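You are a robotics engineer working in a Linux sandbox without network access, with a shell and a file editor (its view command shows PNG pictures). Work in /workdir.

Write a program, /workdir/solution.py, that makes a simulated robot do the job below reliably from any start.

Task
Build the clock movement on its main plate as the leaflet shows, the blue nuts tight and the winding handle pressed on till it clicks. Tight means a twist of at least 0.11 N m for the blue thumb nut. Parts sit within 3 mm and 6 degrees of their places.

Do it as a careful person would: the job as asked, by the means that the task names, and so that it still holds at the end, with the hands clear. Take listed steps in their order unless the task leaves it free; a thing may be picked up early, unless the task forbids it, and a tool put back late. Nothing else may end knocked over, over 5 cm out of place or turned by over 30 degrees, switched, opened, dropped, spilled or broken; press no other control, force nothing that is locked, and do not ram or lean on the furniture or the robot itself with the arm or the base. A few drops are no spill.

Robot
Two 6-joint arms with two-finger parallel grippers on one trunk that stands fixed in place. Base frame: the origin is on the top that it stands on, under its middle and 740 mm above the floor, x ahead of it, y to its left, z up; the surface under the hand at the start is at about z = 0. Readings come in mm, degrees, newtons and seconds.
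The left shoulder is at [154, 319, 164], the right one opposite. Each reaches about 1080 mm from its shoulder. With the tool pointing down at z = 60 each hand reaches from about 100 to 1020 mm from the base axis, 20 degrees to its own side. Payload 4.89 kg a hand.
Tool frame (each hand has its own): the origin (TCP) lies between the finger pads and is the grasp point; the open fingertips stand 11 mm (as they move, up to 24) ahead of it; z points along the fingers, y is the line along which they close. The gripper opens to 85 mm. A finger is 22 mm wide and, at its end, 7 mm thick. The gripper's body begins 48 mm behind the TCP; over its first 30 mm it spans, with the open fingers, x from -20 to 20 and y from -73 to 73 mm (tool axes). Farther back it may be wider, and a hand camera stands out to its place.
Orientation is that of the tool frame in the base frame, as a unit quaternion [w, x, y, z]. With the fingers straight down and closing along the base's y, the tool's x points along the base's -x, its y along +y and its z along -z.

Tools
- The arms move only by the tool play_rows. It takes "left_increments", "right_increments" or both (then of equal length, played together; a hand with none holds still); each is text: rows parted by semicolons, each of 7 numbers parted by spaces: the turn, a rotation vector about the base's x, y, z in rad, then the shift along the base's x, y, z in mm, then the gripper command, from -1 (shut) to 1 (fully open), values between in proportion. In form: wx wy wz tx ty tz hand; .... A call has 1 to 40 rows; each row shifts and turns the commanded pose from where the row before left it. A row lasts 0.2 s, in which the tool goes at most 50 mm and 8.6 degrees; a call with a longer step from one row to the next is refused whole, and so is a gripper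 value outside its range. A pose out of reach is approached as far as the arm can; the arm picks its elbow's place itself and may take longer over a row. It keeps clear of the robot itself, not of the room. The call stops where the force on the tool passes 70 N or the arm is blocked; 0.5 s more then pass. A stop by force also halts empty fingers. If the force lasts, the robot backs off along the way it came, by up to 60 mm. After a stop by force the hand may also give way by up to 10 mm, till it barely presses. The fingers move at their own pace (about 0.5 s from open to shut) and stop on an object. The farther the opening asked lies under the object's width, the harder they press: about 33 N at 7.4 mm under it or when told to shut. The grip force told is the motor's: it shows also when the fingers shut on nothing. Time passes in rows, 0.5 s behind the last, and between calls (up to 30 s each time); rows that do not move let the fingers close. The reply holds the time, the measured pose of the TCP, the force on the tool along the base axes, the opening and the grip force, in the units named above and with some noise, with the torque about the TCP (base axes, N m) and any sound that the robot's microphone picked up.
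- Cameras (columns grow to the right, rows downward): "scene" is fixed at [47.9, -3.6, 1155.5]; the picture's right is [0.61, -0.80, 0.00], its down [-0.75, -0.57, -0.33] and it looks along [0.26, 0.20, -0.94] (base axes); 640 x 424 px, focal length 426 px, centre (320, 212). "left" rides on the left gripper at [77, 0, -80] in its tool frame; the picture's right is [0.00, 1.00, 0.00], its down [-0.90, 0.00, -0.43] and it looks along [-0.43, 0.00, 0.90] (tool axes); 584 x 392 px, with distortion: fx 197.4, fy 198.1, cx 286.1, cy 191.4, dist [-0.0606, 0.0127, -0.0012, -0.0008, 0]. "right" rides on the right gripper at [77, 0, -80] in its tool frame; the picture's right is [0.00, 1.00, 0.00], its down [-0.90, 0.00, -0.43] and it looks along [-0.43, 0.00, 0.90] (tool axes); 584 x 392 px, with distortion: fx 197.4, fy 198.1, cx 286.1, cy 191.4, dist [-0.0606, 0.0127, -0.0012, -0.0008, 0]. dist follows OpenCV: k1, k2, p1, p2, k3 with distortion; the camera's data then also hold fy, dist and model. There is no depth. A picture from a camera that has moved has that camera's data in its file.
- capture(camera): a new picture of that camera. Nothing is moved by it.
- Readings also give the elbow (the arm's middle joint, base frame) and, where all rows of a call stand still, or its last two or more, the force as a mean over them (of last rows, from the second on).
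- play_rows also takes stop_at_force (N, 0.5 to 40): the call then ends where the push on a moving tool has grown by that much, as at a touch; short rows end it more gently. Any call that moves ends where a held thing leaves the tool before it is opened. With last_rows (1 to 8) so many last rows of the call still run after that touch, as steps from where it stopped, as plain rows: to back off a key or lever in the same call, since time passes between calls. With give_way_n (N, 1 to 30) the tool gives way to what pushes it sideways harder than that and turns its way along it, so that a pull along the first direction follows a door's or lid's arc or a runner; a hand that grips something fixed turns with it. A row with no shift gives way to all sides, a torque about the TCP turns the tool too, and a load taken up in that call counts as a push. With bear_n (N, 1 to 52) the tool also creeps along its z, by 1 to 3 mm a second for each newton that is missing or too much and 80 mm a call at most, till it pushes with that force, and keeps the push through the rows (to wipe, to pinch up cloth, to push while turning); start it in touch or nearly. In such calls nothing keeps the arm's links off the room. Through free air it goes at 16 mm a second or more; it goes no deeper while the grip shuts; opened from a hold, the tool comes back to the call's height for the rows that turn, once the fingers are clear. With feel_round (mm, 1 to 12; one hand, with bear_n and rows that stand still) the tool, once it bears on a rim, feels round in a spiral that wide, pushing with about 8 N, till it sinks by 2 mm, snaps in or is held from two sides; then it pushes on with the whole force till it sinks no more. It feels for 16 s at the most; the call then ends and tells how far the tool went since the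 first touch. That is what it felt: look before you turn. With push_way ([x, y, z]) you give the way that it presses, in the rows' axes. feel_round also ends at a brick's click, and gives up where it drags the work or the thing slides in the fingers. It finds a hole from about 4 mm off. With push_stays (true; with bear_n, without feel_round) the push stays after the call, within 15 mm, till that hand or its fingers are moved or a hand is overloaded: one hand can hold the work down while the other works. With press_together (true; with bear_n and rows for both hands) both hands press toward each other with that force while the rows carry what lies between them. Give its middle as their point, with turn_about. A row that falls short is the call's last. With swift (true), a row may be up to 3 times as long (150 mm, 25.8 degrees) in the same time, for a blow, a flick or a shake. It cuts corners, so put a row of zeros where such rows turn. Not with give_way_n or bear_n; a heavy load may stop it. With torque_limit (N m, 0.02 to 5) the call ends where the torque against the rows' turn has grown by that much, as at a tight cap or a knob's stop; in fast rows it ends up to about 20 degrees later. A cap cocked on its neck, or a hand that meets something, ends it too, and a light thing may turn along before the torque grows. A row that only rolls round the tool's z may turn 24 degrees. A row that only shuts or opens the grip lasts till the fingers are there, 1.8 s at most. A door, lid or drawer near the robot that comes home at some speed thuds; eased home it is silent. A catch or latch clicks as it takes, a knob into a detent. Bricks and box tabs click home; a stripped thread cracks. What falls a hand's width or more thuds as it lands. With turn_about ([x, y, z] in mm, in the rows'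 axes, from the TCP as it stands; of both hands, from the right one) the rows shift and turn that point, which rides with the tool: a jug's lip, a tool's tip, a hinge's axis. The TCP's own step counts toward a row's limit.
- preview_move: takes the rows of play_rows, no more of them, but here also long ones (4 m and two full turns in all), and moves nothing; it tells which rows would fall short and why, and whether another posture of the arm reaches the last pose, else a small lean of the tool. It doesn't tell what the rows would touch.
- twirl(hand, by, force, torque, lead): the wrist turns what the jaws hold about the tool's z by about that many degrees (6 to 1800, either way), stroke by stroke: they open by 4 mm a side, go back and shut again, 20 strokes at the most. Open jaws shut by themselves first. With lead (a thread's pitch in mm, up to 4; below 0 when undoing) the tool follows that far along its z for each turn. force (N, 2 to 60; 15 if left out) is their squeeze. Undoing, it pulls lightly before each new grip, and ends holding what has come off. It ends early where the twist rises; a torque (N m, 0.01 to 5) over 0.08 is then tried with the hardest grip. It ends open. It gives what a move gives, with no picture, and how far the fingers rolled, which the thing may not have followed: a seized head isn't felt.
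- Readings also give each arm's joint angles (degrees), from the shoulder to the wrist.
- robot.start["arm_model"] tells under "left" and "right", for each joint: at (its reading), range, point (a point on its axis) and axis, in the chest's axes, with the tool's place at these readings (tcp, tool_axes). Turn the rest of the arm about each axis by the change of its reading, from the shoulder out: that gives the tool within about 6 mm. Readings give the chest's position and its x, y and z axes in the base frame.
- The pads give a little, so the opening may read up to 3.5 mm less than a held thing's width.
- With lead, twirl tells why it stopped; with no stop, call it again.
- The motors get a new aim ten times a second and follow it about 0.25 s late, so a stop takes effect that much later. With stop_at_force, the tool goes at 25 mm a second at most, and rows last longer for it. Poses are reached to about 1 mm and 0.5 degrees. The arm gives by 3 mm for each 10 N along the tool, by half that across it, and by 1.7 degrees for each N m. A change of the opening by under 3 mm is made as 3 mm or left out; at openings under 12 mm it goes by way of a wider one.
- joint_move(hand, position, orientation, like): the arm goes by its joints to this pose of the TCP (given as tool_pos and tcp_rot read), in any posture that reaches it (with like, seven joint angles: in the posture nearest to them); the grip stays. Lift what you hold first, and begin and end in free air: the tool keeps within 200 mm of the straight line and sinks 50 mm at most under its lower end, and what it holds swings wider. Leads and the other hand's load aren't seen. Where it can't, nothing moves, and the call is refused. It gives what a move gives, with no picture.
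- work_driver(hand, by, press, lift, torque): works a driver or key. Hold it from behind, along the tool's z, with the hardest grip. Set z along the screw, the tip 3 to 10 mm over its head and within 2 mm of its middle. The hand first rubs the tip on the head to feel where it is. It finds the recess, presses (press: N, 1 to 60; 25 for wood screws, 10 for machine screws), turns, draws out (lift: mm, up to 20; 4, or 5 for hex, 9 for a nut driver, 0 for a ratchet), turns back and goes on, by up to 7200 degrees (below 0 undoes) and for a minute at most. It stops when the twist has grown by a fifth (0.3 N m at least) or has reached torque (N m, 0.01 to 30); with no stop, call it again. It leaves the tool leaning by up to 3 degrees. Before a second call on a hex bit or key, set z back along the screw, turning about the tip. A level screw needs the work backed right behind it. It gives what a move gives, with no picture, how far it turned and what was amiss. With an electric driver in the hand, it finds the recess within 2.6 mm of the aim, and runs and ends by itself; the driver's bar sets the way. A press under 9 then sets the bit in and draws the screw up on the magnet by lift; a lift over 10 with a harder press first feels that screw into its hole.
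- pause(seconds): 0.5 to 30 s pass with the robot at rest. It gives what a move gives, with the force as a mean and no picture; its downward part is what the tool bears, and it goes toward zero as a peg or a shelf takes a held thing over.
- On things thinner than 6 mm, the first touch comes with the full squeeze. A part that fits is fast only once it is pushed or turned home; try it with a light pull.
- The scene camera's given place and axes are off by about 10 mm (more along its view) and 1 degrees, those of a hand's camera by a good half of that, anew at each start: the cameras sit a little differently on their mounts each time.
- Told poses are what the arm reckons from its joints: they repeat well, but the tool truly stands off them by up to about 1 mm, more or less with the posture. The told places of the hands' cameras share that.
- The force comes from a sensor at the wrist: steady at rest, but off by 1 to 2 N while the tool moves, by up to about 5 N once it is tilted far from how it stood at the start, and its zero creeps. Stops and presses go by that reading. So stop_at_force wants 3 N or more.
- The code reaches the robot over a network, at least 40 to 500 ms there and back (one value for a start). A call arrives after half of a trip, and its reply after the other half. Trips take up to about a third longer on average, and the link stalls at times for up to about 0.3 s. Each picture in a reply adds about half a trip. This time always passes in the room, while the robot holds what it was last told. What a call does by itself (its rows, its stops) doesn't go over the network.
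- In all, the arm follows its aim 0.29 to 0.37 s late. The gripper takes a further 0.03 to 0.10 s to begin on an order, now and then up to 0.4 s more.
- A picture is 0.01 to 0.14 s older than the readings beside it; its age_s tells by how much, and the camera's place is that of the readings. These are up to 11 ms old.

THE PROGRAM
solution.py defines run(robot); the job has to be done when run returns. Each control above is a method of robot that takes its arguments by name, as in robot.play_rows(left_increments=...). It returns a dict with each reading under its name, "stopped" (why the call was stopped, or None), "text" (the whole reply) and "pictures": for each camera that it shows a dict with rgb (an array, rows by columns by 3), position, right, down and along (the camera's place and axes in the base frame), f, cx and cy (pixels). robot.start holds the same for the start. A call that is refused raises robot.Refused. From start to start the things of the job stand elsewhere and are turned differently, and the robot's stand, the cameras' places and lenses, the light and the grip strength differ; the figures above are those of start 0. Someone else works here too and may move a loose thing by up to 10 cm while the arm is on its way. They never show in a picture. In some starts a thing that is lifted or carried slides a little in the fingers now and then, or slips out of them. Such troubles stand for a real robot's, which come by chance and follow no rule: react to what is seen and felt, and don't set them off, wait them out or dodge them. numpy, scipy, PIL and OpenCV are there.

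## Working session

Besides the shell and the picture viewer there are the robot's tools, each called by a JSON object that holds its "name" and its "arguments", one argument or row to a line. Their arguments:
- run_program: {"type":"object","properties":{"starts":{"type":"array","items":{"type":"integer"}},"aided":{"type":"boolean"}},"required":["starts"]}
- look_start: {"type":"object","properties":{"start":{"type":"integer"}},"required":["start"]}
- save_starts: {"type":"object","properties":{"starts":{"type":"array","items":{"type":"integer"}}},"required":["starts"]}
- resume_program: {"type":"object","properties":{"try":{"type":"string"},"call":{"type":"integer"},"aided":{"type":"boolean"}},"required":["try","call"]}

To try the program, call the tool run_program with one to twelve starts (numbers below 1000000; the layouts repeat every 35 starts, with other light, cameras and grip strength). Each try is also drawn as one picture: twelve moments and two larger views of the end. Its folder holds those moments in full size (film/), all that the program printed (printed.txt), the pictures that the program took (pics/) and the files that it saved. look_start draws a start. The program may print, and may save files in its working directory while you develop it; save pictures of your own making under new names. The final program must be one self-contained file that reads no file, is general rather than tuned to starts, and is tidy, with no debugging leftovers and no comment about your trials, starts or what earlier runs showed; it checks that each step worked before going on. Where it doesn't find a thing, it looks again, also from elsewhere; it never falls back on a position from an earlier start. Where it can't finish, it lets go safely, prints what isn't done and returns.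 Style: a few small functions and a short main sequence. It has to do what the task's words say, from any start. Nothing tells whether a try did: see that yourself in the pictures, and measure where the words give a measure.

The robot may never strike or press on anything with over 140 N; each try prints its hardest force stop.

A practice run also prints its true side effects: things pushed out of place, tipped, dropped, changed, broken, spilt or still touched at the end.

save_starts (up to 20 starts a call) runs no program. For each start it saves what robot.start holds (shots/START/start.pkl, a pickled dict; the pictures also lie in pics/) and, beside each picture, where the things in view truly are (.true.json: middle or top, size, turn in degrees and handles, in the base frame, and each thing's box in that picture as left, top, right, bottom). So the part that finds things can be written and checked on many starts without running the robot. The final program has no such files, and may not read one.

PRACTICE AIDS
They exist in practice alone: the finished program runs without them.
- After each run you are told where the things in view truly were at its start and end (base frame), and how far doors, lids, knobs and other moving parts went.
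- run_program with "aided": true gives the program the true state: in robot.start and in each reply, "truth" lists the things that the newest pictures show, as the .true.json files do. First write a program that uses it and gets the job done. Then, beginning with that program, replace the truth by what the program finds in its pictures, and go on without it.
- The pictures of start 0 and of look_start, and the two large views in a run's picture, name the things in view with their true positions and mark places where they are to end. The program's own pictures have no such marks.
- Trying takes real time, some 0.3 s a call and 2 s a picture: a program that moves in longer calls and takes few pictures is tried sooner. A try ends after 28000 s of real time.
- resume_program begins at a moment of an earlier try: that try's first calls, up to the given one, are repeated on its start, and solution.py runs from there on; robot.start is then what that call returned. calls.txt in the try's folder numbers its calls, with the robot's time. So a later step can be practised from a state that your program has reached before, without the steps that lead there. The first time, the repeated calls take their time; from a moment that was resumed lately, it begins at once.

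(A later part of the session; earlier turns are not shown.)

```bash
cd /workdir && cat src/10_base.py src/20_solids.py src/30_kit.py
```

```text
import collections
import contextlib
import functools
import heapq
import itertools

import cv2
import numpy as np
from scipy import ndimage
from scipy.spatial.transform import Rotation

AHEAD, ASIDE, UP = np.eye(3)
DOWN = np.diag([-1.0, 1.0, -1.0])


class Trouble(Exception):
    """A step did not work out."""


def unit(v):
    v = np.asarray(v, float)
    return v / np.maximum(np.linalg.norm(v, axis=-1, keepdims=True), 1e-9)


def turn(axis, degrees):
    return cv2.Rodrigues(unit(axis) * np.radians(degrees))[0]


def heading(degrees):
    return np.array([np.cos(np.radians(degrees)), np.sin(np.radians(degrees)), 0.0])


def angle(a, b):
    return np.degrees(np.arccos(np.clip(unit(a) @ unit(b), -1, 1)))


def swing(a, b):
    """The shortest turn that takes direction a to direction b."""
    axis = np.cross(a, b)
    return turn(axis if np.linalg.norm(axis) > 1e-9 else (1, 0, 0), angle(a, b))


def frame(z, x):
    """Axes with the given z, and their x as near to the given one as may be."""
    z = unit(z)
    x = unit(x - z * (z @ x))
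    return np.array([x, np.cross(z, x), z]).T


class Pose:
    """A place p and axes R; pose(points) maps points out of its frame."""

    def __init__(self, p=(0, 0, 0), R=np.eye(3)):
        self.p, self.R = np.array(p, float), np.array(R, float)

    def __call__(self, points):
        return np.asarray(points, float) @ self.R.T + self.p

    def __matmul__(self, other):
        return Pose(self(other.p), self.R @ other.R)

    def __add__(self, shift):
        return Pose(self.p + shift, self.R)

    def inverse(self):
        return Pose(-self.p @ self.R, self.R.T)

    def local(self, points):
        return (np.asarray(points, float) - self.p) @ self.R

    def nudged(self, step):
        """Shifted by step[:3] and turned about its own origin by the rotation vector step[3:]."""
        return Pose(self.p + step[:3], cv2.Rodrigues(np.array(step[3:], float))[0] @ self.R)

    def step_to(self, other):
        return np.r_[other.p - self.p, Rotation.from_matrix(other.R @ self.R.T).as_rotvec()]

    @property
    def axis(self):
        return self.R[:, 2]

    @property
    def tilt(self):
        return angle(self.axis, UP)


@functools.cache
def downward(yaw, lean=0):
    """Tool axes with the fingers down, leaning about the line along which they close."""
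    return turn(UP, yaw) @ turn(ASIDE, lean) @ DOWN
# ---------------------------------------------------------------- solid shapes


class Solid:
    """A box, or an upright cylinder with an optional bore; half holds its half sizes."""

    def __init__(self, pose, half, colour, is_round=False, bore=0.0):
        self.pose, self.half, self.colour = pose, np.array(half, float), colour
        self.is_round, self.bore = is_round, bore

    def moved(self, pose):
        return Solid(pose @ self.pose, self.half, self.colour, self.is_round, self.bore)

    def bounds(self):
        reach = np.abs(self.pose.R) @ self.half
        return np.r_[self.pose.p - reach, self.pose.p + reach]

    def distance(self, points):
        x, y, z = np.abs(self.pose.local(points).T)
        a, b, c = self.half
        x, y, z = (np.hypot(x, y) - a, -a, z - c) if self.is_round else (x - a, y - b, z - c)
        outside = np.sqrt(np.maximum(x, 0) ** 2 + np.maximum(y, 0) ** 2 + np.maximum(z, 0) ** 2)
        return (outside + np.minimum(np.maximum(np.maximum(x, y), z), 0)).T

    def entry(self, eye, rays, grow=0.0):
        """How many ray lengths from the eye each ray enters the solid; inf where it misses."""
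        o, d, half = self.pose.local(eye), np.ascontiguousarray((rays @ self.pose.R).T) + 1e-9, self.half + grow
        near, far = 0.0, np.inf
        for k in (2,) if self.is_round else range(3):
            middle, chord = -o[k] / d[k], np.abs(half[k] / d[k])
            near, far = np.maximum(near, middle - chord), np.minimum(far, middle + chord)
        if self.is_round:
            square = d[0] ** 2 + d[1] ** 2
            middle = -(d[0] * o[0] + d[1] * o[1]) / square
            miss = o[:2] @ o[:2] - middle ** 2 * square
            chord = np.sqrt(np.maximum(half[0] ** 2 - miss, 0) / square)
            near, far = np.maximum(near, middle - chord), np.minimum(far, middle + chord)
            if self.bore:
                chord = np.sqrt(np.maximum((self.bore - grow) ** 2 - miss, 0) / square)
                near = np.where(np.abs(near - middle) < chord, middle + chord, near)
        return np.where((near < far) & (near > 0), near, np.inf).T

    def outline(self, eye, spacing):
        """Points on the edges, and on the flanks as seen from the eye, with their tangents."""
        points, tangents = [], []
        if self.is_round:
            for radius, end in itertools.product({self.half[0], self.bore} - {0}, (-1, 1)):
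                a = np.linspace(0, 2 * np.pi, max(12, int(6.3 * radius / spacing)), endpoint=False)
                points.append(np.c_[radius * np.cos(a), radius * np.sin(a), 0 * a + end * self.half[2]])
                tangents.append(np.c_[-np.sin(a), np.cos(a), 0 * a])
            x, y, _ = self.pose.local(eye)
            spread = np.degrees(np.arccos(min(1, self.half[0] / max(np.hypot(x, y), 1e-6))))
            lines = [(self.half[0] * heading(np.degrees(np.arctan2(y, x)) + s * spread), 2) for s in (-1, 1)]
        else:
            lines = [(self.half * np.roll([0, a, b], k), k) for k in range(3) for a in (-1, 1) for b in (-1, 1)]
        for middle, k in lines:
            count = int(2 * self.half[k] / spacing)
            along = ((np.arange(count) + 0.5) / max(count, 1) * 2 - 1) * self.half[k]
            points.append(middle + np.outer(along, np.eye(3)[k]))
            tangents.append(np.tile(np.eye(3)[k], (count, 1)))
        return self.pose(np.vstack(points)), np.vstack(tangents) @ self.pose.R.T

    def skin(self, spacing):
        """Points all over the surface."""
        counts = [int(np.ceil(2 * h / spacing)) + 1 for h in self.half]
        grid = np.stack(np.meshgrid(*[np.linspace(-1, 1, n) for n in counts]), -1).reshape(-1, 3)
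        grid = grid[np.abs(grid).max(1) == 1]
        if self.is_round:
            grid[:, :2] = unit(grid[:, :2]) * np.abs(grid[:, :2]).max(1, keepdims=True)
        return self.pose(grid * self.half)


def drum(diameter, bottom, top, colour=None, bore=0.0, at=(0, 0)):
    half = (diameter / 2, diameter / 2, (top - bottom) / 2)
    return Solid(Pose((*at, (top + bottom) / 2)), half, colour, True, bore / 2)


def block(x, y, z, colour=None):
    spans = np.sort([x, y, z], axis=1)
    return Solid(Pose(spans.mean(1)), (spans[:, 1] - spans[:, 0]) / 2, colour)


def bar(a, b, width, depth, colour=None, normal=UP):
    a, b = np.array(a, float), np.array(b, float)
    axes = np.c_[unit(b - a), np.cross(normal, unit(b - a)), normal]
    return Solid(Pose((a + b) / 2, axes), (np.linalg.norm(b - a) / 2, width / 2, depth / 2), colour)


def placed(solids, pose):
    return [solid.moved(pose) for solid in solids]


def distance(solids, points):
    return np.min([solid.distance(points) for solid in solids], axis=0)


def nearby(solids, points, reach):
    """The solids that may be within reach of one of the points."""
    bounds = np.reshape([solid.bounds for solid in solids], (-1, 6))
    close = (bounds[:, :3] < points.max(0) + reach) & (bounds[:, 3:] > points.min(0) - reach)
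    return list(itertools.compress(solids, close.all(1)))


def gap(points, solids, most=15.0):
    """The least distance from the points to the solids, up to most."""
    return min([most] + [solid.distance(points).min() for solid in nearby(solids, points, most)])


def skin(solids, spacing):
    return np.vstack([solid.skin(spacing) for solid in solids])


def fingertip(opening):
    """How far the fingertips stand ahead of the TCP."""
    return np.sqrt(57.15 ** 2 - (opening / 2 - 5) ** 2) - 32.5


def gripper(opening):
    """The hand in its tool frame, pads first."""
    tip, pad = fingertip(opening), opening / 2
    across = np.array([1.0, 0, 0])
    solids = [block((-half, half), (s * (pad + inner), s * (pad + outer)), (tip - 37 - back, tip - back))
              for half, inner, outer, back in ((11, 0, 7, 0), (10, 6, 14, 5)) for s in (-1, 1)]
    for s in (-1, 1):
        solids += [block((-15, 15), (s * pad, s * (pad + 33)), (tip - 57, tip - 40)),
                   bar((0, s * (pad + 26), tip - 45), (0, s * (62 + pad / 5), -70 - pad * 0.6), 16, 36, normal=across),
                   bar((0, s * (pad + 8), tip - 42), (0, s * 13, -80), 14, 40, normal=across)]
    return solids + [block((-20, 20), (-42, 42), (-103, -48)), drum(77, -150, -101),
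                     block((-58, -30), (-18, 18), (-126, -85)), block((40, 100), (-17, 17), (-122, -82))]
# ---------------------------------------------------------------- the kit, in mm

BRASS, COPPER, STEEL, BLUE, WOOD, MAT = range(6)
MIRROR, NOTHING = -1, -2  # polished shafts look like steel, or like what is round them

# Places on the main plate: x to the right and y away, as in the leaflet's view from above.
ARBORS = {"barrel": (-58.0, -8.0), "centre": (-29.8, 11.8), "third": (-4.1, -6.2), "fourth": (9.9, 18.1),
          "escape": (34.3, 22.4), "fork": (47.5, 3.6), "balance": (63.6, -19.3)}
STUDS = [(-86.0, -41.0), (-36.0, 50.0), (-10.0, -45.0), (87.0, 10.0)]
BOARD_TOP, PLATE_TOP, COLLAR_TOP, ARBOR_TOP, STUD_TOP, BARREL_ARBOR_TOP = 8.0, 26.0, 27.0, 76.0, 84.0, 91.0
PLATE = ([block((-112, 112), (-71, 71), (0, 6), STEEL),
          block((-98, 98), (-51, 51), (23, PLATE_TOP), STEEL), block((-88, 88), (-61, 61), (23, PLATE_TOP), STEEL)]
         + [drum(20, 23, PLATE_TOP, STEEL, at=(x, y)) for x in (-88, 88) for y in (-51, 51)]
         + [block((x - 9, x + 9), (y * 61.5, y * 67), (6, 28), STEEL) for x in (-62, 62) for y in (-1, 1)]
         + [drum(7.4, 6, 7.3, BLUE, at=(x, y)) for x in (-104, 104) for y in (-64, 64)]
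         + [drum(8.2, PLATE_TOP, COLLAR_TOP, BRASS, at=at) for at in ARBORS.values()]
         + [drum(3.5, COLLAR_TOP, BARREL_ARBOR_TOP if name == "barrel" else ARBOR_TOP, STEEL, at=at)
            for name, at in ARBORS.items()]
         + [drum(4.8, PLATE_TOP, STUD_TOP, STEEL, at=at) for at in STUDS])


def hub(bottom, top=42, colour=BRASS, diameter=11.7):
    return drum(diameter, bottom, top, colour, bore=3.8)


def wheel(colour, outside, inside, level):
    return [hub(level + 2.4), drum(outside, level, level + 2.4, colour, bore=inside), drum(11.6, 0, level, MIRROR)]


def ring(x):
    return Solid(Pose((x, 0, 26.4), turn((1, 0, 0), 90)), (8.7, 8.7, 1.5), BRASS, True, 3.3)


def bridge(holes):
    ends = [np.array([*hole, 2.0]) for hole in holes]
    return ([drum(18, 0, 4, BRASS, 5.3, hole) if hole in STUDS else drum(15, 0, 4, BRASS, 4.2, hole) for hole in holes]
            + [bar(a + 4 * unit(b - a), b - 4 * unit(b - a), 10, 4, BRASS) for a, b in zip(ends, ends[1:])])


HOLES = {"barrel bridge": [STUDS[0], ARBORS["barrel"], ARBORS["centre"], STUDS[1]],
         "train bridge": [STUDS[2], *list(ARBORS.values())[2:], STUDS[3]]}
SHAPES = {
    "barrel": [hub(17.7, colour=MIRROR), drum(50.3, 4, 17.7, BRASS), drum(57, 1, 4, BRASS)],
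    "centre": wheel(BRASS, 50, 42, 20.4),
    "third": wheel(COPPER, 44.5, 35.5, 24),
    "fourth": wheel(STEEL, 37, 29.2, 27.7),
    "escape": wheel(BLUE, 25.5, 15.5, 30.6),
    "fork": [hub(33.4), drum(8.8, 0, 31.2, MIRROR), bar((0, 0, 32.3), (-18.5, 0, 32.3), 3.3, 2.2, STEEL)]
            + [bar((-17, y / 4, 32.3), (-21, y, 32.3), 1.7, 2.2, STEEL) for y in (-2.6, 2.6)]
            + [bar((2, 0, 32.3), (8, y, 32.3), 3.5, 2.2, STEEL) for y in (-15.6, 15.6)]
            + [block((9, 11.7), (y - 1.2, y + 1.2), (31.2, 33.4), COPPER) for y in (-13, 13)],
    "balance": [hub(38), drum(40, 35.2, 38, COPPER, bore=34.5), drum(8.8, 0, 35.2, MIRROR),
                drum(30, 38, 38.4, STEEL, bore=13)],
    "pillar": [drum(11.7, 0, 44, BRASS, bore=4.8)],
    "nut": [drum(17.5, 4.3, 13, BLUE, bore=4.6), drum(12, 0, 4.3, BLUE)],
    "ratchet": [hub(3, 11, STEEL, 12.7), drum(28.7, 0, 3, STEEL, bore=3.8)],
    "handle": [drum(10.3, 0, 15.7, BRASS), block((-7, 7), (-1.5, 1.5), (15.7, 22), BRASS), ring(-10.8), ring(10.8)],
    **{name: bridge(holes) for name, holes in HOLES.items()}}


def seat_at(place, height, yaw=0):
    return Pose((*place, height), turn(UP, yaw))


# The leaflet's steps: each part, its seat on the plate, and the height at which it meets its pin.
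STEPS = ([("barrel", seat_at(ARBORS["barrel"], 28), BARREL_ARBOR_TOP)]
         + [(name, seat_at(ARBORS[name], 28, 125 if name == "fork" else 0), ARBOR_TOP) for name in list(ARBORS)[1:]]
         + [("pillar", seat_at(stud, PLATE_TOP), STUD_TOP) for stud in STUDS]
         + [("barrel bridge", seat_at((0, 0), 70), BARREL_ARBOR_TOP), ("train bridge", seat_at((0, 0), 70), STUD_TOP)]
         + [("nut", seat_at(stud, 74), STUD_TOP) for stud in STUDS]
         + [("ratchet", seat_at(ARBORS["barrel"], 74), BARREL_ARBOR_TOP),
            ("handle", seat_at(ARBORS["barrel"], 85), BARREL_ARBOR_TOP)])
```

```bash
cd /workdir && cat src/35_vision.py
```

```text
# ---------------------------------------------------------------- seeing

# Each material's shades: their weight, and mean and spread of log(R/G), log(B/G) and log(G / the bench's G).
SHADES = [(MAT, 1.5, (-0.185, -0.21, -0.1), (0.02, 0.025, 0.3)),
          (WOOD, 1.0, (0.2, -0.33, 0.05), (0.02, 0.03, 0.2)),
          (WOOD, 0.3, (0.28, -0.45, -0.3), (0.03, 0.045, 0.25)),
          (WOOD, 0.15, (0.08, -0.29, 0.15), (0.07, 0.03, 0.2)),
          (WOOD, 0.15, (0.16, -0.4, -0.6), (0.12, 0.09, 0.3)),
          (BRASS, 0.35, (0.2, -0.69, -0.1), (0.03, 0.06, 0.25)),
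          (BRASS, 0.15, (0.41, -1.17, -0.5), (0.04, 0.12, 0.35)),
          (BRASS, 0.45, (0.19, -0.86, -0.5), (0.1, 0.16, 0.3)),
          (BRASS, 0.07, (0.05, -0.36, 0.3), (0.05, 0.18, 0.2)),
          (COPPER, 0.6, (0.38, -0.5, -0.35), (0.05, 0.06, 0.3)),
          (COPPER, 0.3, (0.24, -0.36, -0.2), (0.08, 0.07, 0.3)),
          (COPPER, 0.1, (0.02, -0.12, 0.4), (0.03, 0.09, 0.15)),
          (STEEL, 0.5, (0, -0.02, -0.1), (0.025, 0.03, 0.5)),
          (STEEL, 0.5, (0.08, -0.22, -0.6), (0.13, 0.14, 0.35)),
          (BLUE, 0.5, (-0.47, 0.57, -0.9), (0.07, 0.06, 0.45)),
          (BLUE, 0.5, (-0.22, 0.33, -0.9), (0.17, 0.17, 0.45))]


class View:
    """A hand camera's picture. The hand's mount corrects the camera's told place."""

    def __init__(self, picture, hand):
        self.hand, self.fingers = hand, placed(gripper(hand.width)[:-2], hand.pose + -hand.offset)
        axes = np.array([picture["right"], picture["down"], picture["along"]], float).T
        self.told = Pose(picture["position"], Rotation.from_matrix(axes).as_matrix())
        self.focal = np.array([picture["f"], picture.get("fy", picture["f"])])
        self.centre = np.array([picture["cx"], picture["cy"]])
        self.lens = np.array(picture.get("dist", np.zeros(5)), float)
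        self.rgb = np.array(picture["rgb"], np.uint8)
        self.size = np.array(self.rgb.shape[1::-1])

    @property
    def pose(self):
        return self.told @ self.hand.mount + self.hand.offset

    def project(self, points):
        q = self.pose.local(points)
        depth = np.maximum(q[..., 2], 1e-3)
        x, y = np.clip(q[..., 0] / depth, -2, 2), np.clip(q[..., 1] / depth, -2, 2)
        k1, k2, p1, p2, k3 = self.lens
        r2 = x * x + y * y
        gain = 1 + r2 * (k1 + r2 * (k2 + r2 * k3))
        bent = [x * gain + 2 * p1 * x * y + p2 * (r2 + 2 * x * x), y * gain + 2 * p2 * x * y + p1 * (r2 + 2 * y * y)]
        return np.stack(bent, -1) * self.focal + self.centre

    def rays(self, pixels):
        matrix = np.r_[np.c_[np.diag(self.focal), self.centre], [[0, 0, 1]]]
        flat = cv2.undistortPointsIter(np.reshape(pixels, (-1, 1, 2)).astype(float), matrix, self.lens, None, None,
                                       (cv2.TERM_CRITERIA_COUNT, 12, 0))[:, 0]
        return (np.c_[flat, np.ones(len(flat))] @ self.pose.R.T).reshape(*np.shape(pixels)[:-1], 3)

    def holds(self, pixels, border=3):
        return ((pixels > border) & (pixels < self.size - 1 - border)).all(-1)

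    @property
    def own_hand(self):
        return placed(self.fingers, Pose(self.hand.offset))

    def finger_mask(self):
        return np.uint8(self.silhouette(self.own_hand, 3))

    def slopes(self):
        """Gradients of brightness and of two colour differences, in hundredths."""
        mix = np.array([[0.33, 0.34, 0.33], [0.9, -0.9, 0], [0.45, 0.45, -0.9]], np.float32)
        image = cv2.GaussianBlur(np.float32(self.rgb) ** 0.7 @ mix.T, (0, 0), 0.6)
        return [np.int16(cv2.Scharr(image, -1, *order, scale=100 / 32)) for order in ((1, 0), (0, 1))]

    def contrast(self, pixels, normals):
        dx, dy = (sample(slope, pixels, cv2.INTER_CUBIC) / 100 for slope in self.slopes)
        return np.linalg.norm(dx * normals[..., :1] + dy * normals[..., 1:], axis=-1)

    def chances(self):
        """The chance of each material at each pixel, in percent. The bench shows the camera's tint and exposure."""
        r, g, b = cv2.split(np.log(cv2.GaussianBlur(np.float32(self.rgb), (0, 0), 0.6) + 4))
        shades = np.dstack([r - g, b - g, g])
        errors = np.vstack([shades[g > 4] - np.float32(mean) for _, _, mean, _ in SHADES[:2]])
        errors = errors[np.abs(errors[:, :2]).max(1) < 0.1]
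        shades = cv2.split(shades - (np.median(errors, axis=0) if len(errors) > 500 else np.float32([0, 0, 5])))
        density = np.full((6, *g.shape), 0.005, np.float32)
        for material, weight, mean, spread in SHADES:
            off = sum(np.square((shade - m) / s) for shade, m, s in zip(shades, mean, spread))
            density[material] += (1 + off / 8) ** -5.5 * float(weight / 14.4 / np.prod(spread))
        wood, mat = (cv2.blur(share, (41, 41)) for share in density[WOOD:] / density.sum(0))
        density[WOOD] *= np.clip(2.5 * wood / (wood + mat + 1e-3), 0.3, 1) ** 3
        return np.uint8(np.dstack(100.5 * density / density.sum(0)))

    def evidence(self):
        """Log odds, in hundredths, for each material of the kit against the bench, where nothing explains it yet."""
        chances = np.float32(self.chances)
        return np.int16(100 * np.log((chances[..., :WOOD] + 10) / (chances[..., WOOD:].sum(-1, keepdims=True) + 10)))

    def dark_marks(self):
        """By what share each pixel is darker than its close surroundings."""
        red = np.float32(self.rgb[..., 0])
        return cv2.GaussianBlur(1 - red / (cv2.morphologyEx(red, cv2.MORPH_CLOSE, np.ones((9, 9))) + 1), (0, 0), 0.8)

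    def silhouette(self, solids, grow):
        """The pixels that the solids cover, holes filled."""
        mask = np.zeros(self.rgb.shape[:2], np.uint8)
        for solid in solids:
            points = Solid(solid.pose, solid.half + grow, None, solid.is_round).skin(max(8, solid.half.max() / 8))
            seen = self.pose.local(points)
            points = points[(np.abs(seen[:, :2]) < (2.2, 1.6) * seen[:, 2:]).all(1)]
            if len(points):
                cv2.fillConvexPoly(mask, cv2.convexHull(np.int32(self.project(points).round())), 1)
        return mask > 0

    def explain(self, solids, grow=1.5):
        """Takes away the evidence that known things account for."""
        self.evidence[self.silhouette(solids, grow)] = 0

    def explain_grey(self, solids):
        """Lets grey count as background where these solids are, so that parts still show against them."""
        mask = self.silhouette(solids, 2)
        self.evidence[mask] -= np.maximum(self.evidence[mask][:, [STEEL]], 0)


def sample(image, pixels, how=cv2.INTER_LINEAR):
    """The image at a 2-D array of pixel places."""
    return cv2.remap(image, np.float32(pixels), None, how)


def visible_edges(view, solids, screens=(), spacing=1.5):
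    """Edge points of the solids that show in the view, with their pixels and normals in the picture."""
    eye = view.pose.p
    outlines = [solid.outline(eye, spacing) for solid in solids]
    points, tangents = (np.vstack(column) for column in zip(*outlines))
    owner = np.concatenate([np.full(len(own), i) for i, (own, _) in enumerate(outlines)])
    colour = np.array([solid.colour for solid in solids])[owner]
    pixels = view.project(points)
    shown = view.holds(pixels)
    for i, solid in enumerate(solids):
        shown &= solid.entry(eye, points - eye, -0.15) > 1
        shown &= (owner == i) | (colour != solid.colour) | (solid.distance(points + 0.3 * unit(points - eye)) > -0.05)
    for solid in (*view.own_hand, *screens):
        shown &= solid.entry(eye, points - eye, 0.8) > 1
    along = view.project(points + 0.1 * tangents) - pixels
    return points[shown], pixels[shown], unit(along[shown, ::-1] * [1, -1])


def edge_offsets(view, pixels, normals, reach):
    """How far the picture's nearest strong edge lies from each point along its normal, and its weight."""
    steps = np.arange(-reach - 0.5, reach + 0.6, 0.5)
    profile = view.contrast(pixels[:, None] + steps[:, None] * normals[:, None], normals[:, None])
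    before, here, after = profile[:, :-2], profile[:, 1:-1], profile[:, 2:]
    merit = (here > before) * (here >= after) * np.sqrt(here) * np.exp(-(steps[1:-1] / reach) ** 2)
    best = np.arange(len(pixels)), merit.argmax(1)
    before, here, after = before[best], here[best], after[best]
    fine = np.clip(0.25 * (after - before) / np.maximum(2 * here - before - after, 1e-6), -0.25, 0.25)
    return steps[1:-1][best[1]] + fine, (merit[best] > 0) * here ** 2 / (here ** 2 + 0.6)


def edge_equations(view, solids, origin, reach, screens, spacing):
    """Rows (effect of a pose step about origin), pixel offsets and weights for one view."""
    points, pixels, normals = visible_edges(view, solids, screens, spacing)
    if len(points) == 0:
        return np.zeros((0, 6)), np.zeros(0), np.zeros(0)
    pull = np.stack([((view.project(points + 0.1 * e) - pixels) * normals).sum(1) * 10 for e in np.eye(3)], 1)
    return np.c_[pull, np.cross(points - origin, pull)], *edge_offsets(view, pixels, normals, reach)


def robust_step(rows, offsets, weights, reach, slack, strayed):
    """The step that best explains the offsets, while the total change stays near its slack."""
    step, prior = np.zeros(rows.shape[1]), 1 / np.square(slack)
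    for scale in (reach, reach / 2, reach / 3.5, reach / 3.5):
        w = weights / (1 + ((offsets - rows @ step) / scale) ** 2) ** 2
        step = np.linalg.solve(rows.T * w @ rows + np.diag(prior), rows.T * w @ offsets - prior * strayed)
    return step


def fit_edges(shape, pose, views, slack, reaches=(4, 3, 2, 1.5, 1.5), screens=(), spacing=1.5, axes=np.eye(3)):
    """Moves the shape onto the views' edges; slack is how freely (mm, rad), along and about the axes."""
    start, basis = pose, np.kron(np.eye(2), axes)
    for reach in reaches:
        solids = placed(shape, pose)
        equations = [edge_equations(view, solids, pose.p, reach, screens, spacing) for view in views]
        rows, offsets, weights = (np.concatenate(column) for column in zip(*equations))
        pose = pose.nudged(basis @ robust_step(rows @ basis, offsets, weights, reach, slack, start.step_to(pose) @ basis))
    return pose


def edge_support(shape, pose, views, screens=(), spacing=1.5):
    """The share of the shape's visible edges that the views bear out."""
    found = [edge_equations(view, placed(shape, pose), pose.p, 2, screens, spacing)[1:] for view in views]
    offsets, weights = (np.concatenate(column) for column in zip(*found))
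    return float((weights * np.exp(-(offsets / 0.9) ** 2)).sum() / (len(offsets) + 5))


def picture_shift(view, solids, reach):
    """The pixel shift that lays the solids' edges best on the picture's."""
    _, pixels, normals = visible_edges(view, solids, spacing=3)
    shifts = np.array(list(itertools.product(range(-reach, reach + 1), repeat=2)))
    if len(pixels) == 0:
        return np.zeros(2)
    strength = view.contrast(pixels[::2, None] + shifts, normals[::2, None])
    return shifts[(strength / (strength + 2)).sum(0).argmax()]


def align(hand, plate, views, reaches):
    """Moves the camera's mount and the plate's pose together onto the edges; returns the latter."""
    slack = np.array([30, 30, 0.02, 0.004, 0.004, 0.2, 8, 8, 8, 0.02, 0.02, 0.02])
    for reach in reaches:
        solids, equations = placed(PLATE, plate), []
        for view in views:
            rows, offsets, weights = edge_equations(view, solids, view.pose.p, reach, (), 3)
            if reach > 6:
                offsets = visible_edges(view, solids, spacing=3)[2] @ picture_shift(view, solids, reach)
                weights = np.full(len(offsets), 0.1)
            on_plate = np.c_[rows[:, :3], rows[:, 3:] + np.cross(view.pose.p - plate.p, rows[:, :3])]
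            on_mount = -np.c_[rows[:, :3] @ view.told.R, rows[:, 3:] @ view.told.R]
            equations.append((np.c_[on_plate, on_mount], offsets, weights / 10))
        strayed = np.r_[0, 0, plate.p[2], Pose().step_to(Pose(R=swing(UP, plate.axis)))[3:], np.zeros(6)]
        step = robust_step(*(np.concatenate(column) for column in zip(*equations)), reach, slack, strayed)
        plate, hand.mount = plate.nudged(step[:6]), hand.mount.nudged(step[6:])
    return plate


def calibrate(hand, plate, views):
    """Finds the hand camera's true mount; returns the plate's pose as that hand sees it."""
    found = []
    for depth in (0, -8, 8, -16, 16, -24, 24):
        hand.mount = Pose((0, 0, depth))
        pose = align(hand, plate, views, (18, 8, 5, 4, 3, 2, 2))
        found.append((edge_support(PLATE, pose, views, spacing=3), pose, hand.mount))
        if found[-1][0] > 0.58:
            break
    _, pose, hand.mount = max(found, key=lambda item: item[0])
    return align(hand, pose, views, (2, 2, 1.5, 1.5, 1.5))


def ground_plan(view, points):
    """The likeliest material at a 2-D array of points; -1 where they are out of view."""
    pixels = view.project(points)
    materials = sample(np.uint8(view.chances.argmax(-1)), pixels, cv2.INTER_NEAREST)
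    return np.where(view.holds(pixels), materials.astype(int), -1)


def spot_plate(view):
    """The plate's rough pose, as a grey oblong with the mat all round it, or None."""
    x, y = np.meshgrid(np.arange(-600, 600, 3), np.arange(-450, 450, 3))
    found = []
    for yaw in range(-120, -59, 3):
        ground = Pose((*view.pose.p[:2], 0), turn(UP, yaw))
        plan = ground_plan(view, ground(np.dstack([x, y, 0 * x + 12])))
        inner, whole, rim = (cv2.boxFilter(np.float32(plan == material), -1, size, normalize=False)
                             for material, size in ((STEEL, (75, 47)), (MAT, (75, 47)), (MAT, (85, 57))))
        merit = (inner - whole) / (75 * 47) + (rim - whole) / (85 * 57 - 75 * 47)
        best = np.unravel_index(merit.argmax(), merit.shape)
        found.append((merit[best], Pose(ground((x[best], y[best], 0)), ground.R)))
    merit, pose = max(found, key=lambda item: item[0])
    return pose if merit > 1.15 else None
```

```bash
cd /workdir && cat src/37_search.py
```

```text
# ---------------------------------------------------------------- finding the parts

TILE, SLIDE, FAR = 24, 10, 220.0


def sphere(count):
    """Directions spread evenly, from the top down."""
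    z, a = 1 - (2 * np.arange(count) + 1) / count, 2.39996 * np.arange(count)
    return np.c_[np.sqrt(1 - z * z) * np.cos(a), np.sqrt(1 - z * z) * np.sin(a), z]


class Kind:
    """A kind of part: its shape, the ways it may lie, and small pictures of it from any side."""

    def __init__(self, name):
        self.name, self.shape = name, SHAPES[name]
        self.skin = skin(self.shape, 2.5)
        self.is_flat, self.is_round = name in HOLES, name not in (*HOLES, "fork", "handle")
        self.middle = (self.skin.min(0) + self.skin.max(0)) / 2
        self.radius = np.linalg.norm(self.skin - self.middle, axis=1).max()
        self.step = 2 * self.radius / TILE
        self.colours = sorted({solid.colour for solid in self.shape})
        most = 0 if self.is_flat else 95 if name == "pillar" else 180
        axes = [UP] + [axis for axis in sphere(130 if self.is_round else 80) if 12 < angle(axis, UP) < most]
        spins = [0] if self.is_round else range(0, 180 if name == "handle" else 360, 8 if self.is_flat else 30)
        self.ways = np.array([swing(UP, axis) @ turn(UP, spin) for axis in axes for spin in spins])
        self.heights = -((self.skin - self.middle) @ self.ways[:, 2].T).min(0)

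    @functools.cache
    def tile(self, key):
        """How much of each cell each colour covers, with the part's z and x axes along these in the camera's axes."""
        axes = frame(key[:3], key[3:] or (0.3, 0.91, 0.1))
        u, v = np.meshgrid(*[(np.arange(2 * TILE) - TILE + 0.5) * self.step / 2] * 2)
        colours = paint(self.shape, self.middle - FAR * axes[2], np.dstack([u, v, 0 * u + FAR]) @ axes)
        return np.uint8([(colours == colour).reshape(TILE, 2, TILE, 2).sum((1, 3)) for colour in self.colours]).ravel()

    def tiles(self, camera, ways):
        seen = camera.T @ ways
        keys = seen[..., 2] if self.is_round else np.c_[seen[..., 2], seen[..., 0]]
        keys = np.round(keys * (7 if self.is_round or self.is_flat else 3)).astype(int)
        return np.float32([self.tile(tuple(key)) for key in keys.tolist()]) / 4


KINDS = {name: Kind(name) for name in SHAPES}


def paint(solids, eye, rays, screens=()):
    """The colour that each ray meets first."""
    nearest, colours = np.min([solid.entry(eye, rays) for solid in screens], axis=0, initial=np.inf), NOTHING
    for solid in solids:
        depth = solid.entry(eye, rays)
        nearest, colours = np.minimum(nearest, depth), np.where(depth < nearest, solid.colour, colours)
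    return colours


def window(view, centre, count, step, screens=()):
    """A camera turned to the centre, a square of points that faces it there, and the evidence at these."""
    camera = Pose(view.pose.p, frame(centre - view.pose.p, UP))
    u, v = np.meshgrid(*[(np.arange(count) - count / 2 + 0.5) * step] * 2)
    points = centre + np.dstack([u, v]) @ camera.R[:, :2].T
    evidence = sample(view.evidence, view.project(points)) / np.float32(100)
    for solid in screens:
        hidden = solid.entry(camera.p, points - camera.p) < 1
        evidence[hidden] = np.maximum(evidence[hidden], 0)
    return camera, points, np.dstack([evidence, 0.8 * np.maximum(evidence[..., STEEL], 0)])


def best_views(views, point, screens, count=6):
    """The nearest views, from different places, in which nothing hides the point."""
    chosen = []
    for view in sorted(views, key=lambda view: np.linalg.norm(view.pose.p - point)):
        eye = view.pose.p
        if (len(chosen) < count and view.pose.local(point)[2] > 30 and view.holds(view.project(point), 12)
                and all(np.linalg.norm(eye - other.pose.p) > 25 for other in chosen)
                and all(solid.entry(eye, point - eye, 1) > 1 for solid in (*view.own_hand, *screens))):
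            chosen.append(view)
    return chosen


def guesses(kind, place, floors, views, screens):
    """Poses near the place in which the kind's colours agree with the views, each with its score, best first."""
    shifts = np.array(list(itertools.product(range(-6, 7), range(-6, 7)))) * kind.step
    middles = np.array([(*(place[:2] + shift), floor) for shift in shifts for floor in floors], np.float32)
    middles = middles + np.float32(kind.heights[:, None, None] * UP)
    centre, total = np.r_[place[:2], np.mean(floors) + kind.heights.mean()], 0
    for view in views:
        camera, _, evidence = window(view, centre, 2 * (TILE + 2 * SLIDE), kind.step / 2, screens)
        evidence = cv2.resize(evidence, None, fx=0.5, fy=0.5, interpolation=cv2.INTER_AREA)[..., kind.colours]
        cuts = np.lib.stride_tricks.sliding_window_view(evidence, (TILE, TILE), (0, 1))
        scores = kind.tiles(camera.R, kind.ways) @ cuts.reshape((2 * SLIDE + 1) ** 2, -1).T
        seen = np.float32(middles - camera.p) @ np.float32(camera.R)
        cells = seen[..., :2] / seen[..., 2:] * np.linalg.norm(centre - camera.p) / kind.step
        cells = np.clip(cells + SLIDE + 0.5, 0, 2 * SLIDE).astype(int)
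        total = total + np.take_along_axis(scores, cells[..., 1] * (2 * SLIDE + 1) + cells[..., 0], 1)
    scores, spots = total.max(1) * kind.step ** 2 / len(views), total.argmax(1)
    for i in np.argsort(-scores):
        pose = Pose(middles[i, spots[i]] - kind.ways[i] @ kind.middle, kind.ways[i])
        if all(solid.distance(pose(kind.skin[::7])).min() > -4 for solid in screens):
            yield scores[i], pose


class Part:
    """A part of the kit where it is believed to be."""

    def __init__(self, kind, pose):
        self.kind, self.pose = kind, pose
        self.score = self.purity = self.support = 0.0
        self.views, self.screens = [], []

    @property
    def solids(self):
        return placed(self.kind.shape, self.pose)

    @property
    def middle(self):
        return self.pose(self.kind.middle)

    @property
    def bottom(self):
        return self.pose(self.kind.skin)[:, 2].min()

    def judge(self, views, screens):
        """Notes the evidence that the part accounts for, in all and per area, and how well its edges agree."""
        kind, solids, score, area = self.kind, self.solids, 0.0, 50
        for view in views:
            camera, points, evidence = window(view, self.middle, 64, kind.radius / 30)
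            colours = paint(solids, camera.p, points - camera.p, screens)
            found = np.take_along_axis(evidence, colours[..., None], 2)[colours != NOTHING]
            score, area = score + found.sum(), area + np.count_nonzero(found)
        self.score, self.purity = score * (kind.radius / 30) ** 2 / len(views), score / area
        self.support = edge_support(kind.shape, self.pose, views, screens)
        self.views, self.screens = views, screens
        return self

    def is_plain(self):
        return self.is_upright and self.kind.name != "fork" and self.support > (0.62 if self.kind.name == "barrel" else 0.53)

    def is_real(self, least):
        return self.support > least and self.purity > 0.4 and self.score > 70

    @property
    def merit(self):
        likely = 1.15 if self.is_upright else 1 if self.pose.tilt < 125 else 0.8
        return self.score * self.support * likely * np.interp(self.bottom, (-5, -2), (0.5, 1))

    @property
    def is_upright(self):
        return self.pose.tilt < 1

    def fit(self, views, screens, reaches=(4, 3, 2, 1.5, 1.5)):
        """Lays the part on the views' edges, and stands it upright where that fits as well."""
        kind = self.kind
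        shape, pose = placed(kind.shape, Pose(-kind.middle)), Pose(self.middle, self.pose.R)
        pose = fit_edges(shape, pose, views, (6, 6, 4, 0.25, 0.25, 0.25), reaches, screens)
        if kind.name == "pillar" and pose.tilt > 90:
            pose = pose @ Pose(R=DOWN)
        if pose.tilt < (3 if kind.is_flat else 130 / kind.radius):
            level = Pose(pose.p, swing(pose.axis, UP) @ pose.R)
            level = fit_edges(shape, level, views, (3, 3, 3, 1e-5, 1e-5, 0.2), (2, 1.5), screens)
            if edge_support(shape, level, views, screens) > edge_support(shape, pose, views, screens) - 0.04:
                pose = level
        self.pose = pose @ Pose(-kind.middle)
        return self.judge(views, screens)

    def polished(self):
        """The best fit among those that start from small turns of this one."""
        best, pivot = self, self.kind.skin.mean(0)
        for degrees, first, spins in ((14, 0, (30, 120)), (7, 30, (8, 120))):
            turns = [turn(heading(first + a), degrees) for a in range(0, 360, 60)]
            turns += [turn(UP, sign * spin) for spin in spins for sign in (-1, 1) if not self.kind.is_round]
            poses = [best.pose @ Pose(pivot - R @ pivot, R) for R in turns]
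            fits = [Part(self.kind, pose).fit(self.views, self.screens, (6, 4, 3, 2, 1.5, 1.5)) for pose in poses]
            best = max([best] + fits, key=lambda part: part.support * part.merit)
        return best


def distinct(kind, scored, count):
    """The first of the guesses that differ clearly in their turn, and the first upright one."""
    chosen, columns = [], slice(2 if kind.is_round else 0, 3)
    for score, pose in scored:
        if len(chosen) < count and all((pose.R * other.R)[:, columns].sum(0).min() < 0.8 for _, other in chosen):
            chosen.append((score, pose))
        elif pose.axis[2] == 1 and all(other.axis[2] < 1 for _, other in chosen):
            chosen.insert(1, (score, pose))
    return chosen


def identify(kinds, place, views, screens):
    """A list with the part of one of these kinds that the views most likely show near the place, if any."""
    floors = (PLATE_TOP,) if screens and distance(screens, np.r_[place[:2], 24]) < 0 else (0, 7)
    options = {kind: distinct(kind, guesses(kind, place, (*floors, 18) if kind.is_flat else floors, views, screens),
                              30 if kind.name == "nut" else 6) for kind in kinds}
    firsts = sorted(((score, kind, pose) for kind in kinds for score, pose in options[kind][:2] if score > 40),
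                    key=lambda trial: -trial[0])
    parts = [Part(kind, pose).fit(views, screens) for score, kind, pose in firsts[:4] if score > 0.5 * firsts[0][0]]
    best = max(parts, key=lambda part: part.merit, default=None)
    if best and best.support > 0.25 and not (best.is_upright and best.support > 0.52):
        parts += [Part(best.kind, pose).fit(views, screens) for _, pose in options[best.kind][1:]]
        best = max(parts, key=lambda part: part.merit).fit(views, screens)
    return [best] if best else []


def hot_spots(views, grid):
    """Places over the grid of floor points where the views agree on something unexplained, strongest first."""
    total, count = np.zeros((2, 4, *grid.shape[:2]), np.float32)
    for view in views:
        strongest = np.float32(view.evidence.max(-1))
        heat, known = (cv2.GaussianBlur(image, (0, 0), 2.5)
                       for image in (np.maximum(strongest, 0) / 230, np.float32(strongest != 0)))
        for level, height in enumerate((6, 16, 27, 38)):
            points = grid + height * UP
            pixels, weight = view.project(points), np.exp(-np.sum((points - view.pose.p) ** 2, -1) / 300 ** 2)
            total[level] += weight * sample(heat, pixels)
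            count[level] += weight * sample(known, pixels)
    heat = total / (count + 0.25)
    top = heat.max(0)
    rows, columns = np.nonzero((top == ndimage.maximum_filter(top, 7)) & (top > 0.2))
    spots = grid[rows, columns] + np.take((6, 16, 27, 38), heat.argmax(0)[rows, columns])[:, None] * UP
    return list(spots[np.argsort(-top[rows, columns])])


def discover(wanted, views, grid, screens, hunches=()):
    """Those of the wanted kinds (a list with repeats) that the views show over the grid or near the hunches."""
    wanted, found = list(wanted), []

    def around(point):
        return best_views(views, point, screens), [solid for solid in screens if solid.distance(point) < 80]

    for least in (0.48, 0.36):
        candidates = [Part(part.kind, part.pose).fit(*around(part.middle)) for part in hunches
                      if part.kind in wanted and around(part.middle)[0]]
        for spot in hot_spots(views, grid)[:10 + 2 * len(wanted)] if wanted else ():
            sure = [solid for part in candidates if part.support > 0.5 and part.purity > 0.5 for solid in part.solids]
            if len(around(spot)[0]) > 1 and not (sure and distance(sure, spot) < 12):
                candidates += identify(set(wanted), spot, *around(spot))
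        for part in sorted(candidates, key=lambda part: -part.merit):
            if part.kind in wanted and part.judge(part.views, part.screens).is_real(least):
                wanted.remove(part.kind)
                found.append(part if part.is_plain() else part.polished())
                for view in views:
                    view.explain(found[-1].solids)
    return found


def nearness(view, points, reach):
    """A weight for a 2-D array of points that fades with distance, and is nil where the view does not show them."""
    pixels = view.project(points)
    shown = view.holds(pixels) & (sample(view.finger_mask, pixels) == 0)
    return shown * np.exp(-np.sum((points - view.pose.p) ** 2, -1) / reach ** 2)


def spot_leaflet(plate, views):
    """The pose of the leaflet's foot, where the bench beyond the plate gives way to paper, which is bluer."""
    x, y = np.meshgrid(np.arange(-360, 361, 4), np.arange(205, 281, 1.5))
    found = []
    for yaw in np.arange(-4, 4.1, 0.5):
        ground = plate @ Pose(R=turn(UP, yaw))
        points = ground(np.dstack([x, y, 0 * x]))
        total, seen = 0, 1e-9
        for view in views:
            colours, weight = sample(view.rgb, view.project(points)) + 4.0, nearness(view, points, 120)
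            total, seen = total + weight * np.minimum(colours[..., 2] / colours[..., 1], 1), seen + weight
        merit = cv2.filter2D(total / seen, -1, np.outer(np.repeat((-1.0, 1.0), 4), np.ones(105)))
        best = np.unravel_index(merit.argmax(), merit.shape)
        found.append((merit[best], ground @ Pose((x[best], y[best] - 1, 0))))
    return max(found, key=lambda item: item[0])[1]


class Floor:
    """The bench round the plate: the boards on it, their pegs, and how much bare room there is round each place."""

    def __init__(self, plate, views):
        self.corner = Pose(plate((-420, -305, 0)) * (1, 1, 0), frame(UP, plate.R[:, 0]))
        x, y = np.meshgrid(np.arange(0, 1045, 3), np.arange(0, 735, 3))
        self.grid = self.corner(np.dstack([x, y, 0 * x]))
        mat, wood, marks, seen = np.zeros((4, *x.shape))
        for view in views:
            plan, pixels = ground_plan(view, self.grid + 4 * UP), view.project(self.grid + 14 * UP)
            weight = nearness(view, self.grid + 4 * UP, 200)
            mat, wood, seen = mat + weight * (plan == MAT), wood + weight * (plan == WOOD), seen + weight
            marks += weight * np.sqrt(sample(view.dark_marks(), pixels))
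        marks /= seen + 0.05
        on_mat = (x < 870) & (y < 527) & (np.abs(plate.local(self.grid)[..., :2]) > (115, 74)).any(-1)
        self.boards = self.oblongs(on_mat & (wood > mat))
        pegs = self.grid[(marks == ndimage.maximum_filter(marks, 9)) & (marks > 0.3)]
        self.pegs = [drum(6, 0, 19, at=peg[:2]) for peg in pegs if self.inside(peg) > 12]
        bare = on_mat & (mat + wood > 0.6 * seen + 0.01) & (marks < 0.27) & (np.abs(self.inside(self.grid)) > 3)
        self.room = 3 * ndimage.distance_transform_edt(np.pad(bare, 1))[1:-1, 1:-1]

    def oblongs(self, mask):
        """A block for each large patch of the mask."""
        mask, disc = np.uint8(ndimage.binary_fill_holes(mask)), cv2.getStructuringElement(cv2.MORPH_ELLIPSE, (13, 13))
        patches, count = ndimage.label(cv2.morphologyEx(mask, cv2.MORPH_OPEN, disc))
        blocks = []
        for k in range(count):
            points = self.grid[mask & cv2.dilate(np.uint8(patches == k + 1), np.ones((7, 7))) > 0]
            spans = {yaw: np.percentile(points @ turn(UP, yaw), (2, 98), axis=0) for yaw in np.arange(0, 90, 0.5)}
            yaw = min(spans, key=lambda yaw: np.prod((spans[yaw][1] - spans[yaw][0])[:2]))
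            x, y, _ = (spans[yaw].mean(0) + (spans[yaw] - spans[yaw].mean(0)) / 0.96).T
            blocks.append(block(x, y, (-100, BOARD_TOP)).moved(Pose(R=turn(UP, yaw))))
        return blocks

    def inside(self, points):
        """How far the points lie inside a board's outline; negative outside."""
        return -np.min([board.distance(points * (1, 1, 0) - 46 * UP) for board in self.boards], axis=0, initial=99)

    def gap(self, points):
        """How high the points are over the bench or a board, whose edges count as slopes."""
        return points[..., 2] - np.interp(self.inside(points), (-3.5, -1.5), (0, BOARD_TOP))

    def around(self, centre, reach):
        column, row = np.int32(self.corner.local(centre)[:2] / 3)
        rows, columns = (np.unique(np.clip(np.arange(k - reach // 3, k + reach // 3), 0, n - 1))
                         for k, n in zip((row, column), self.room.shape))
        return self.grid[np.ix_(rows, columns)]
```

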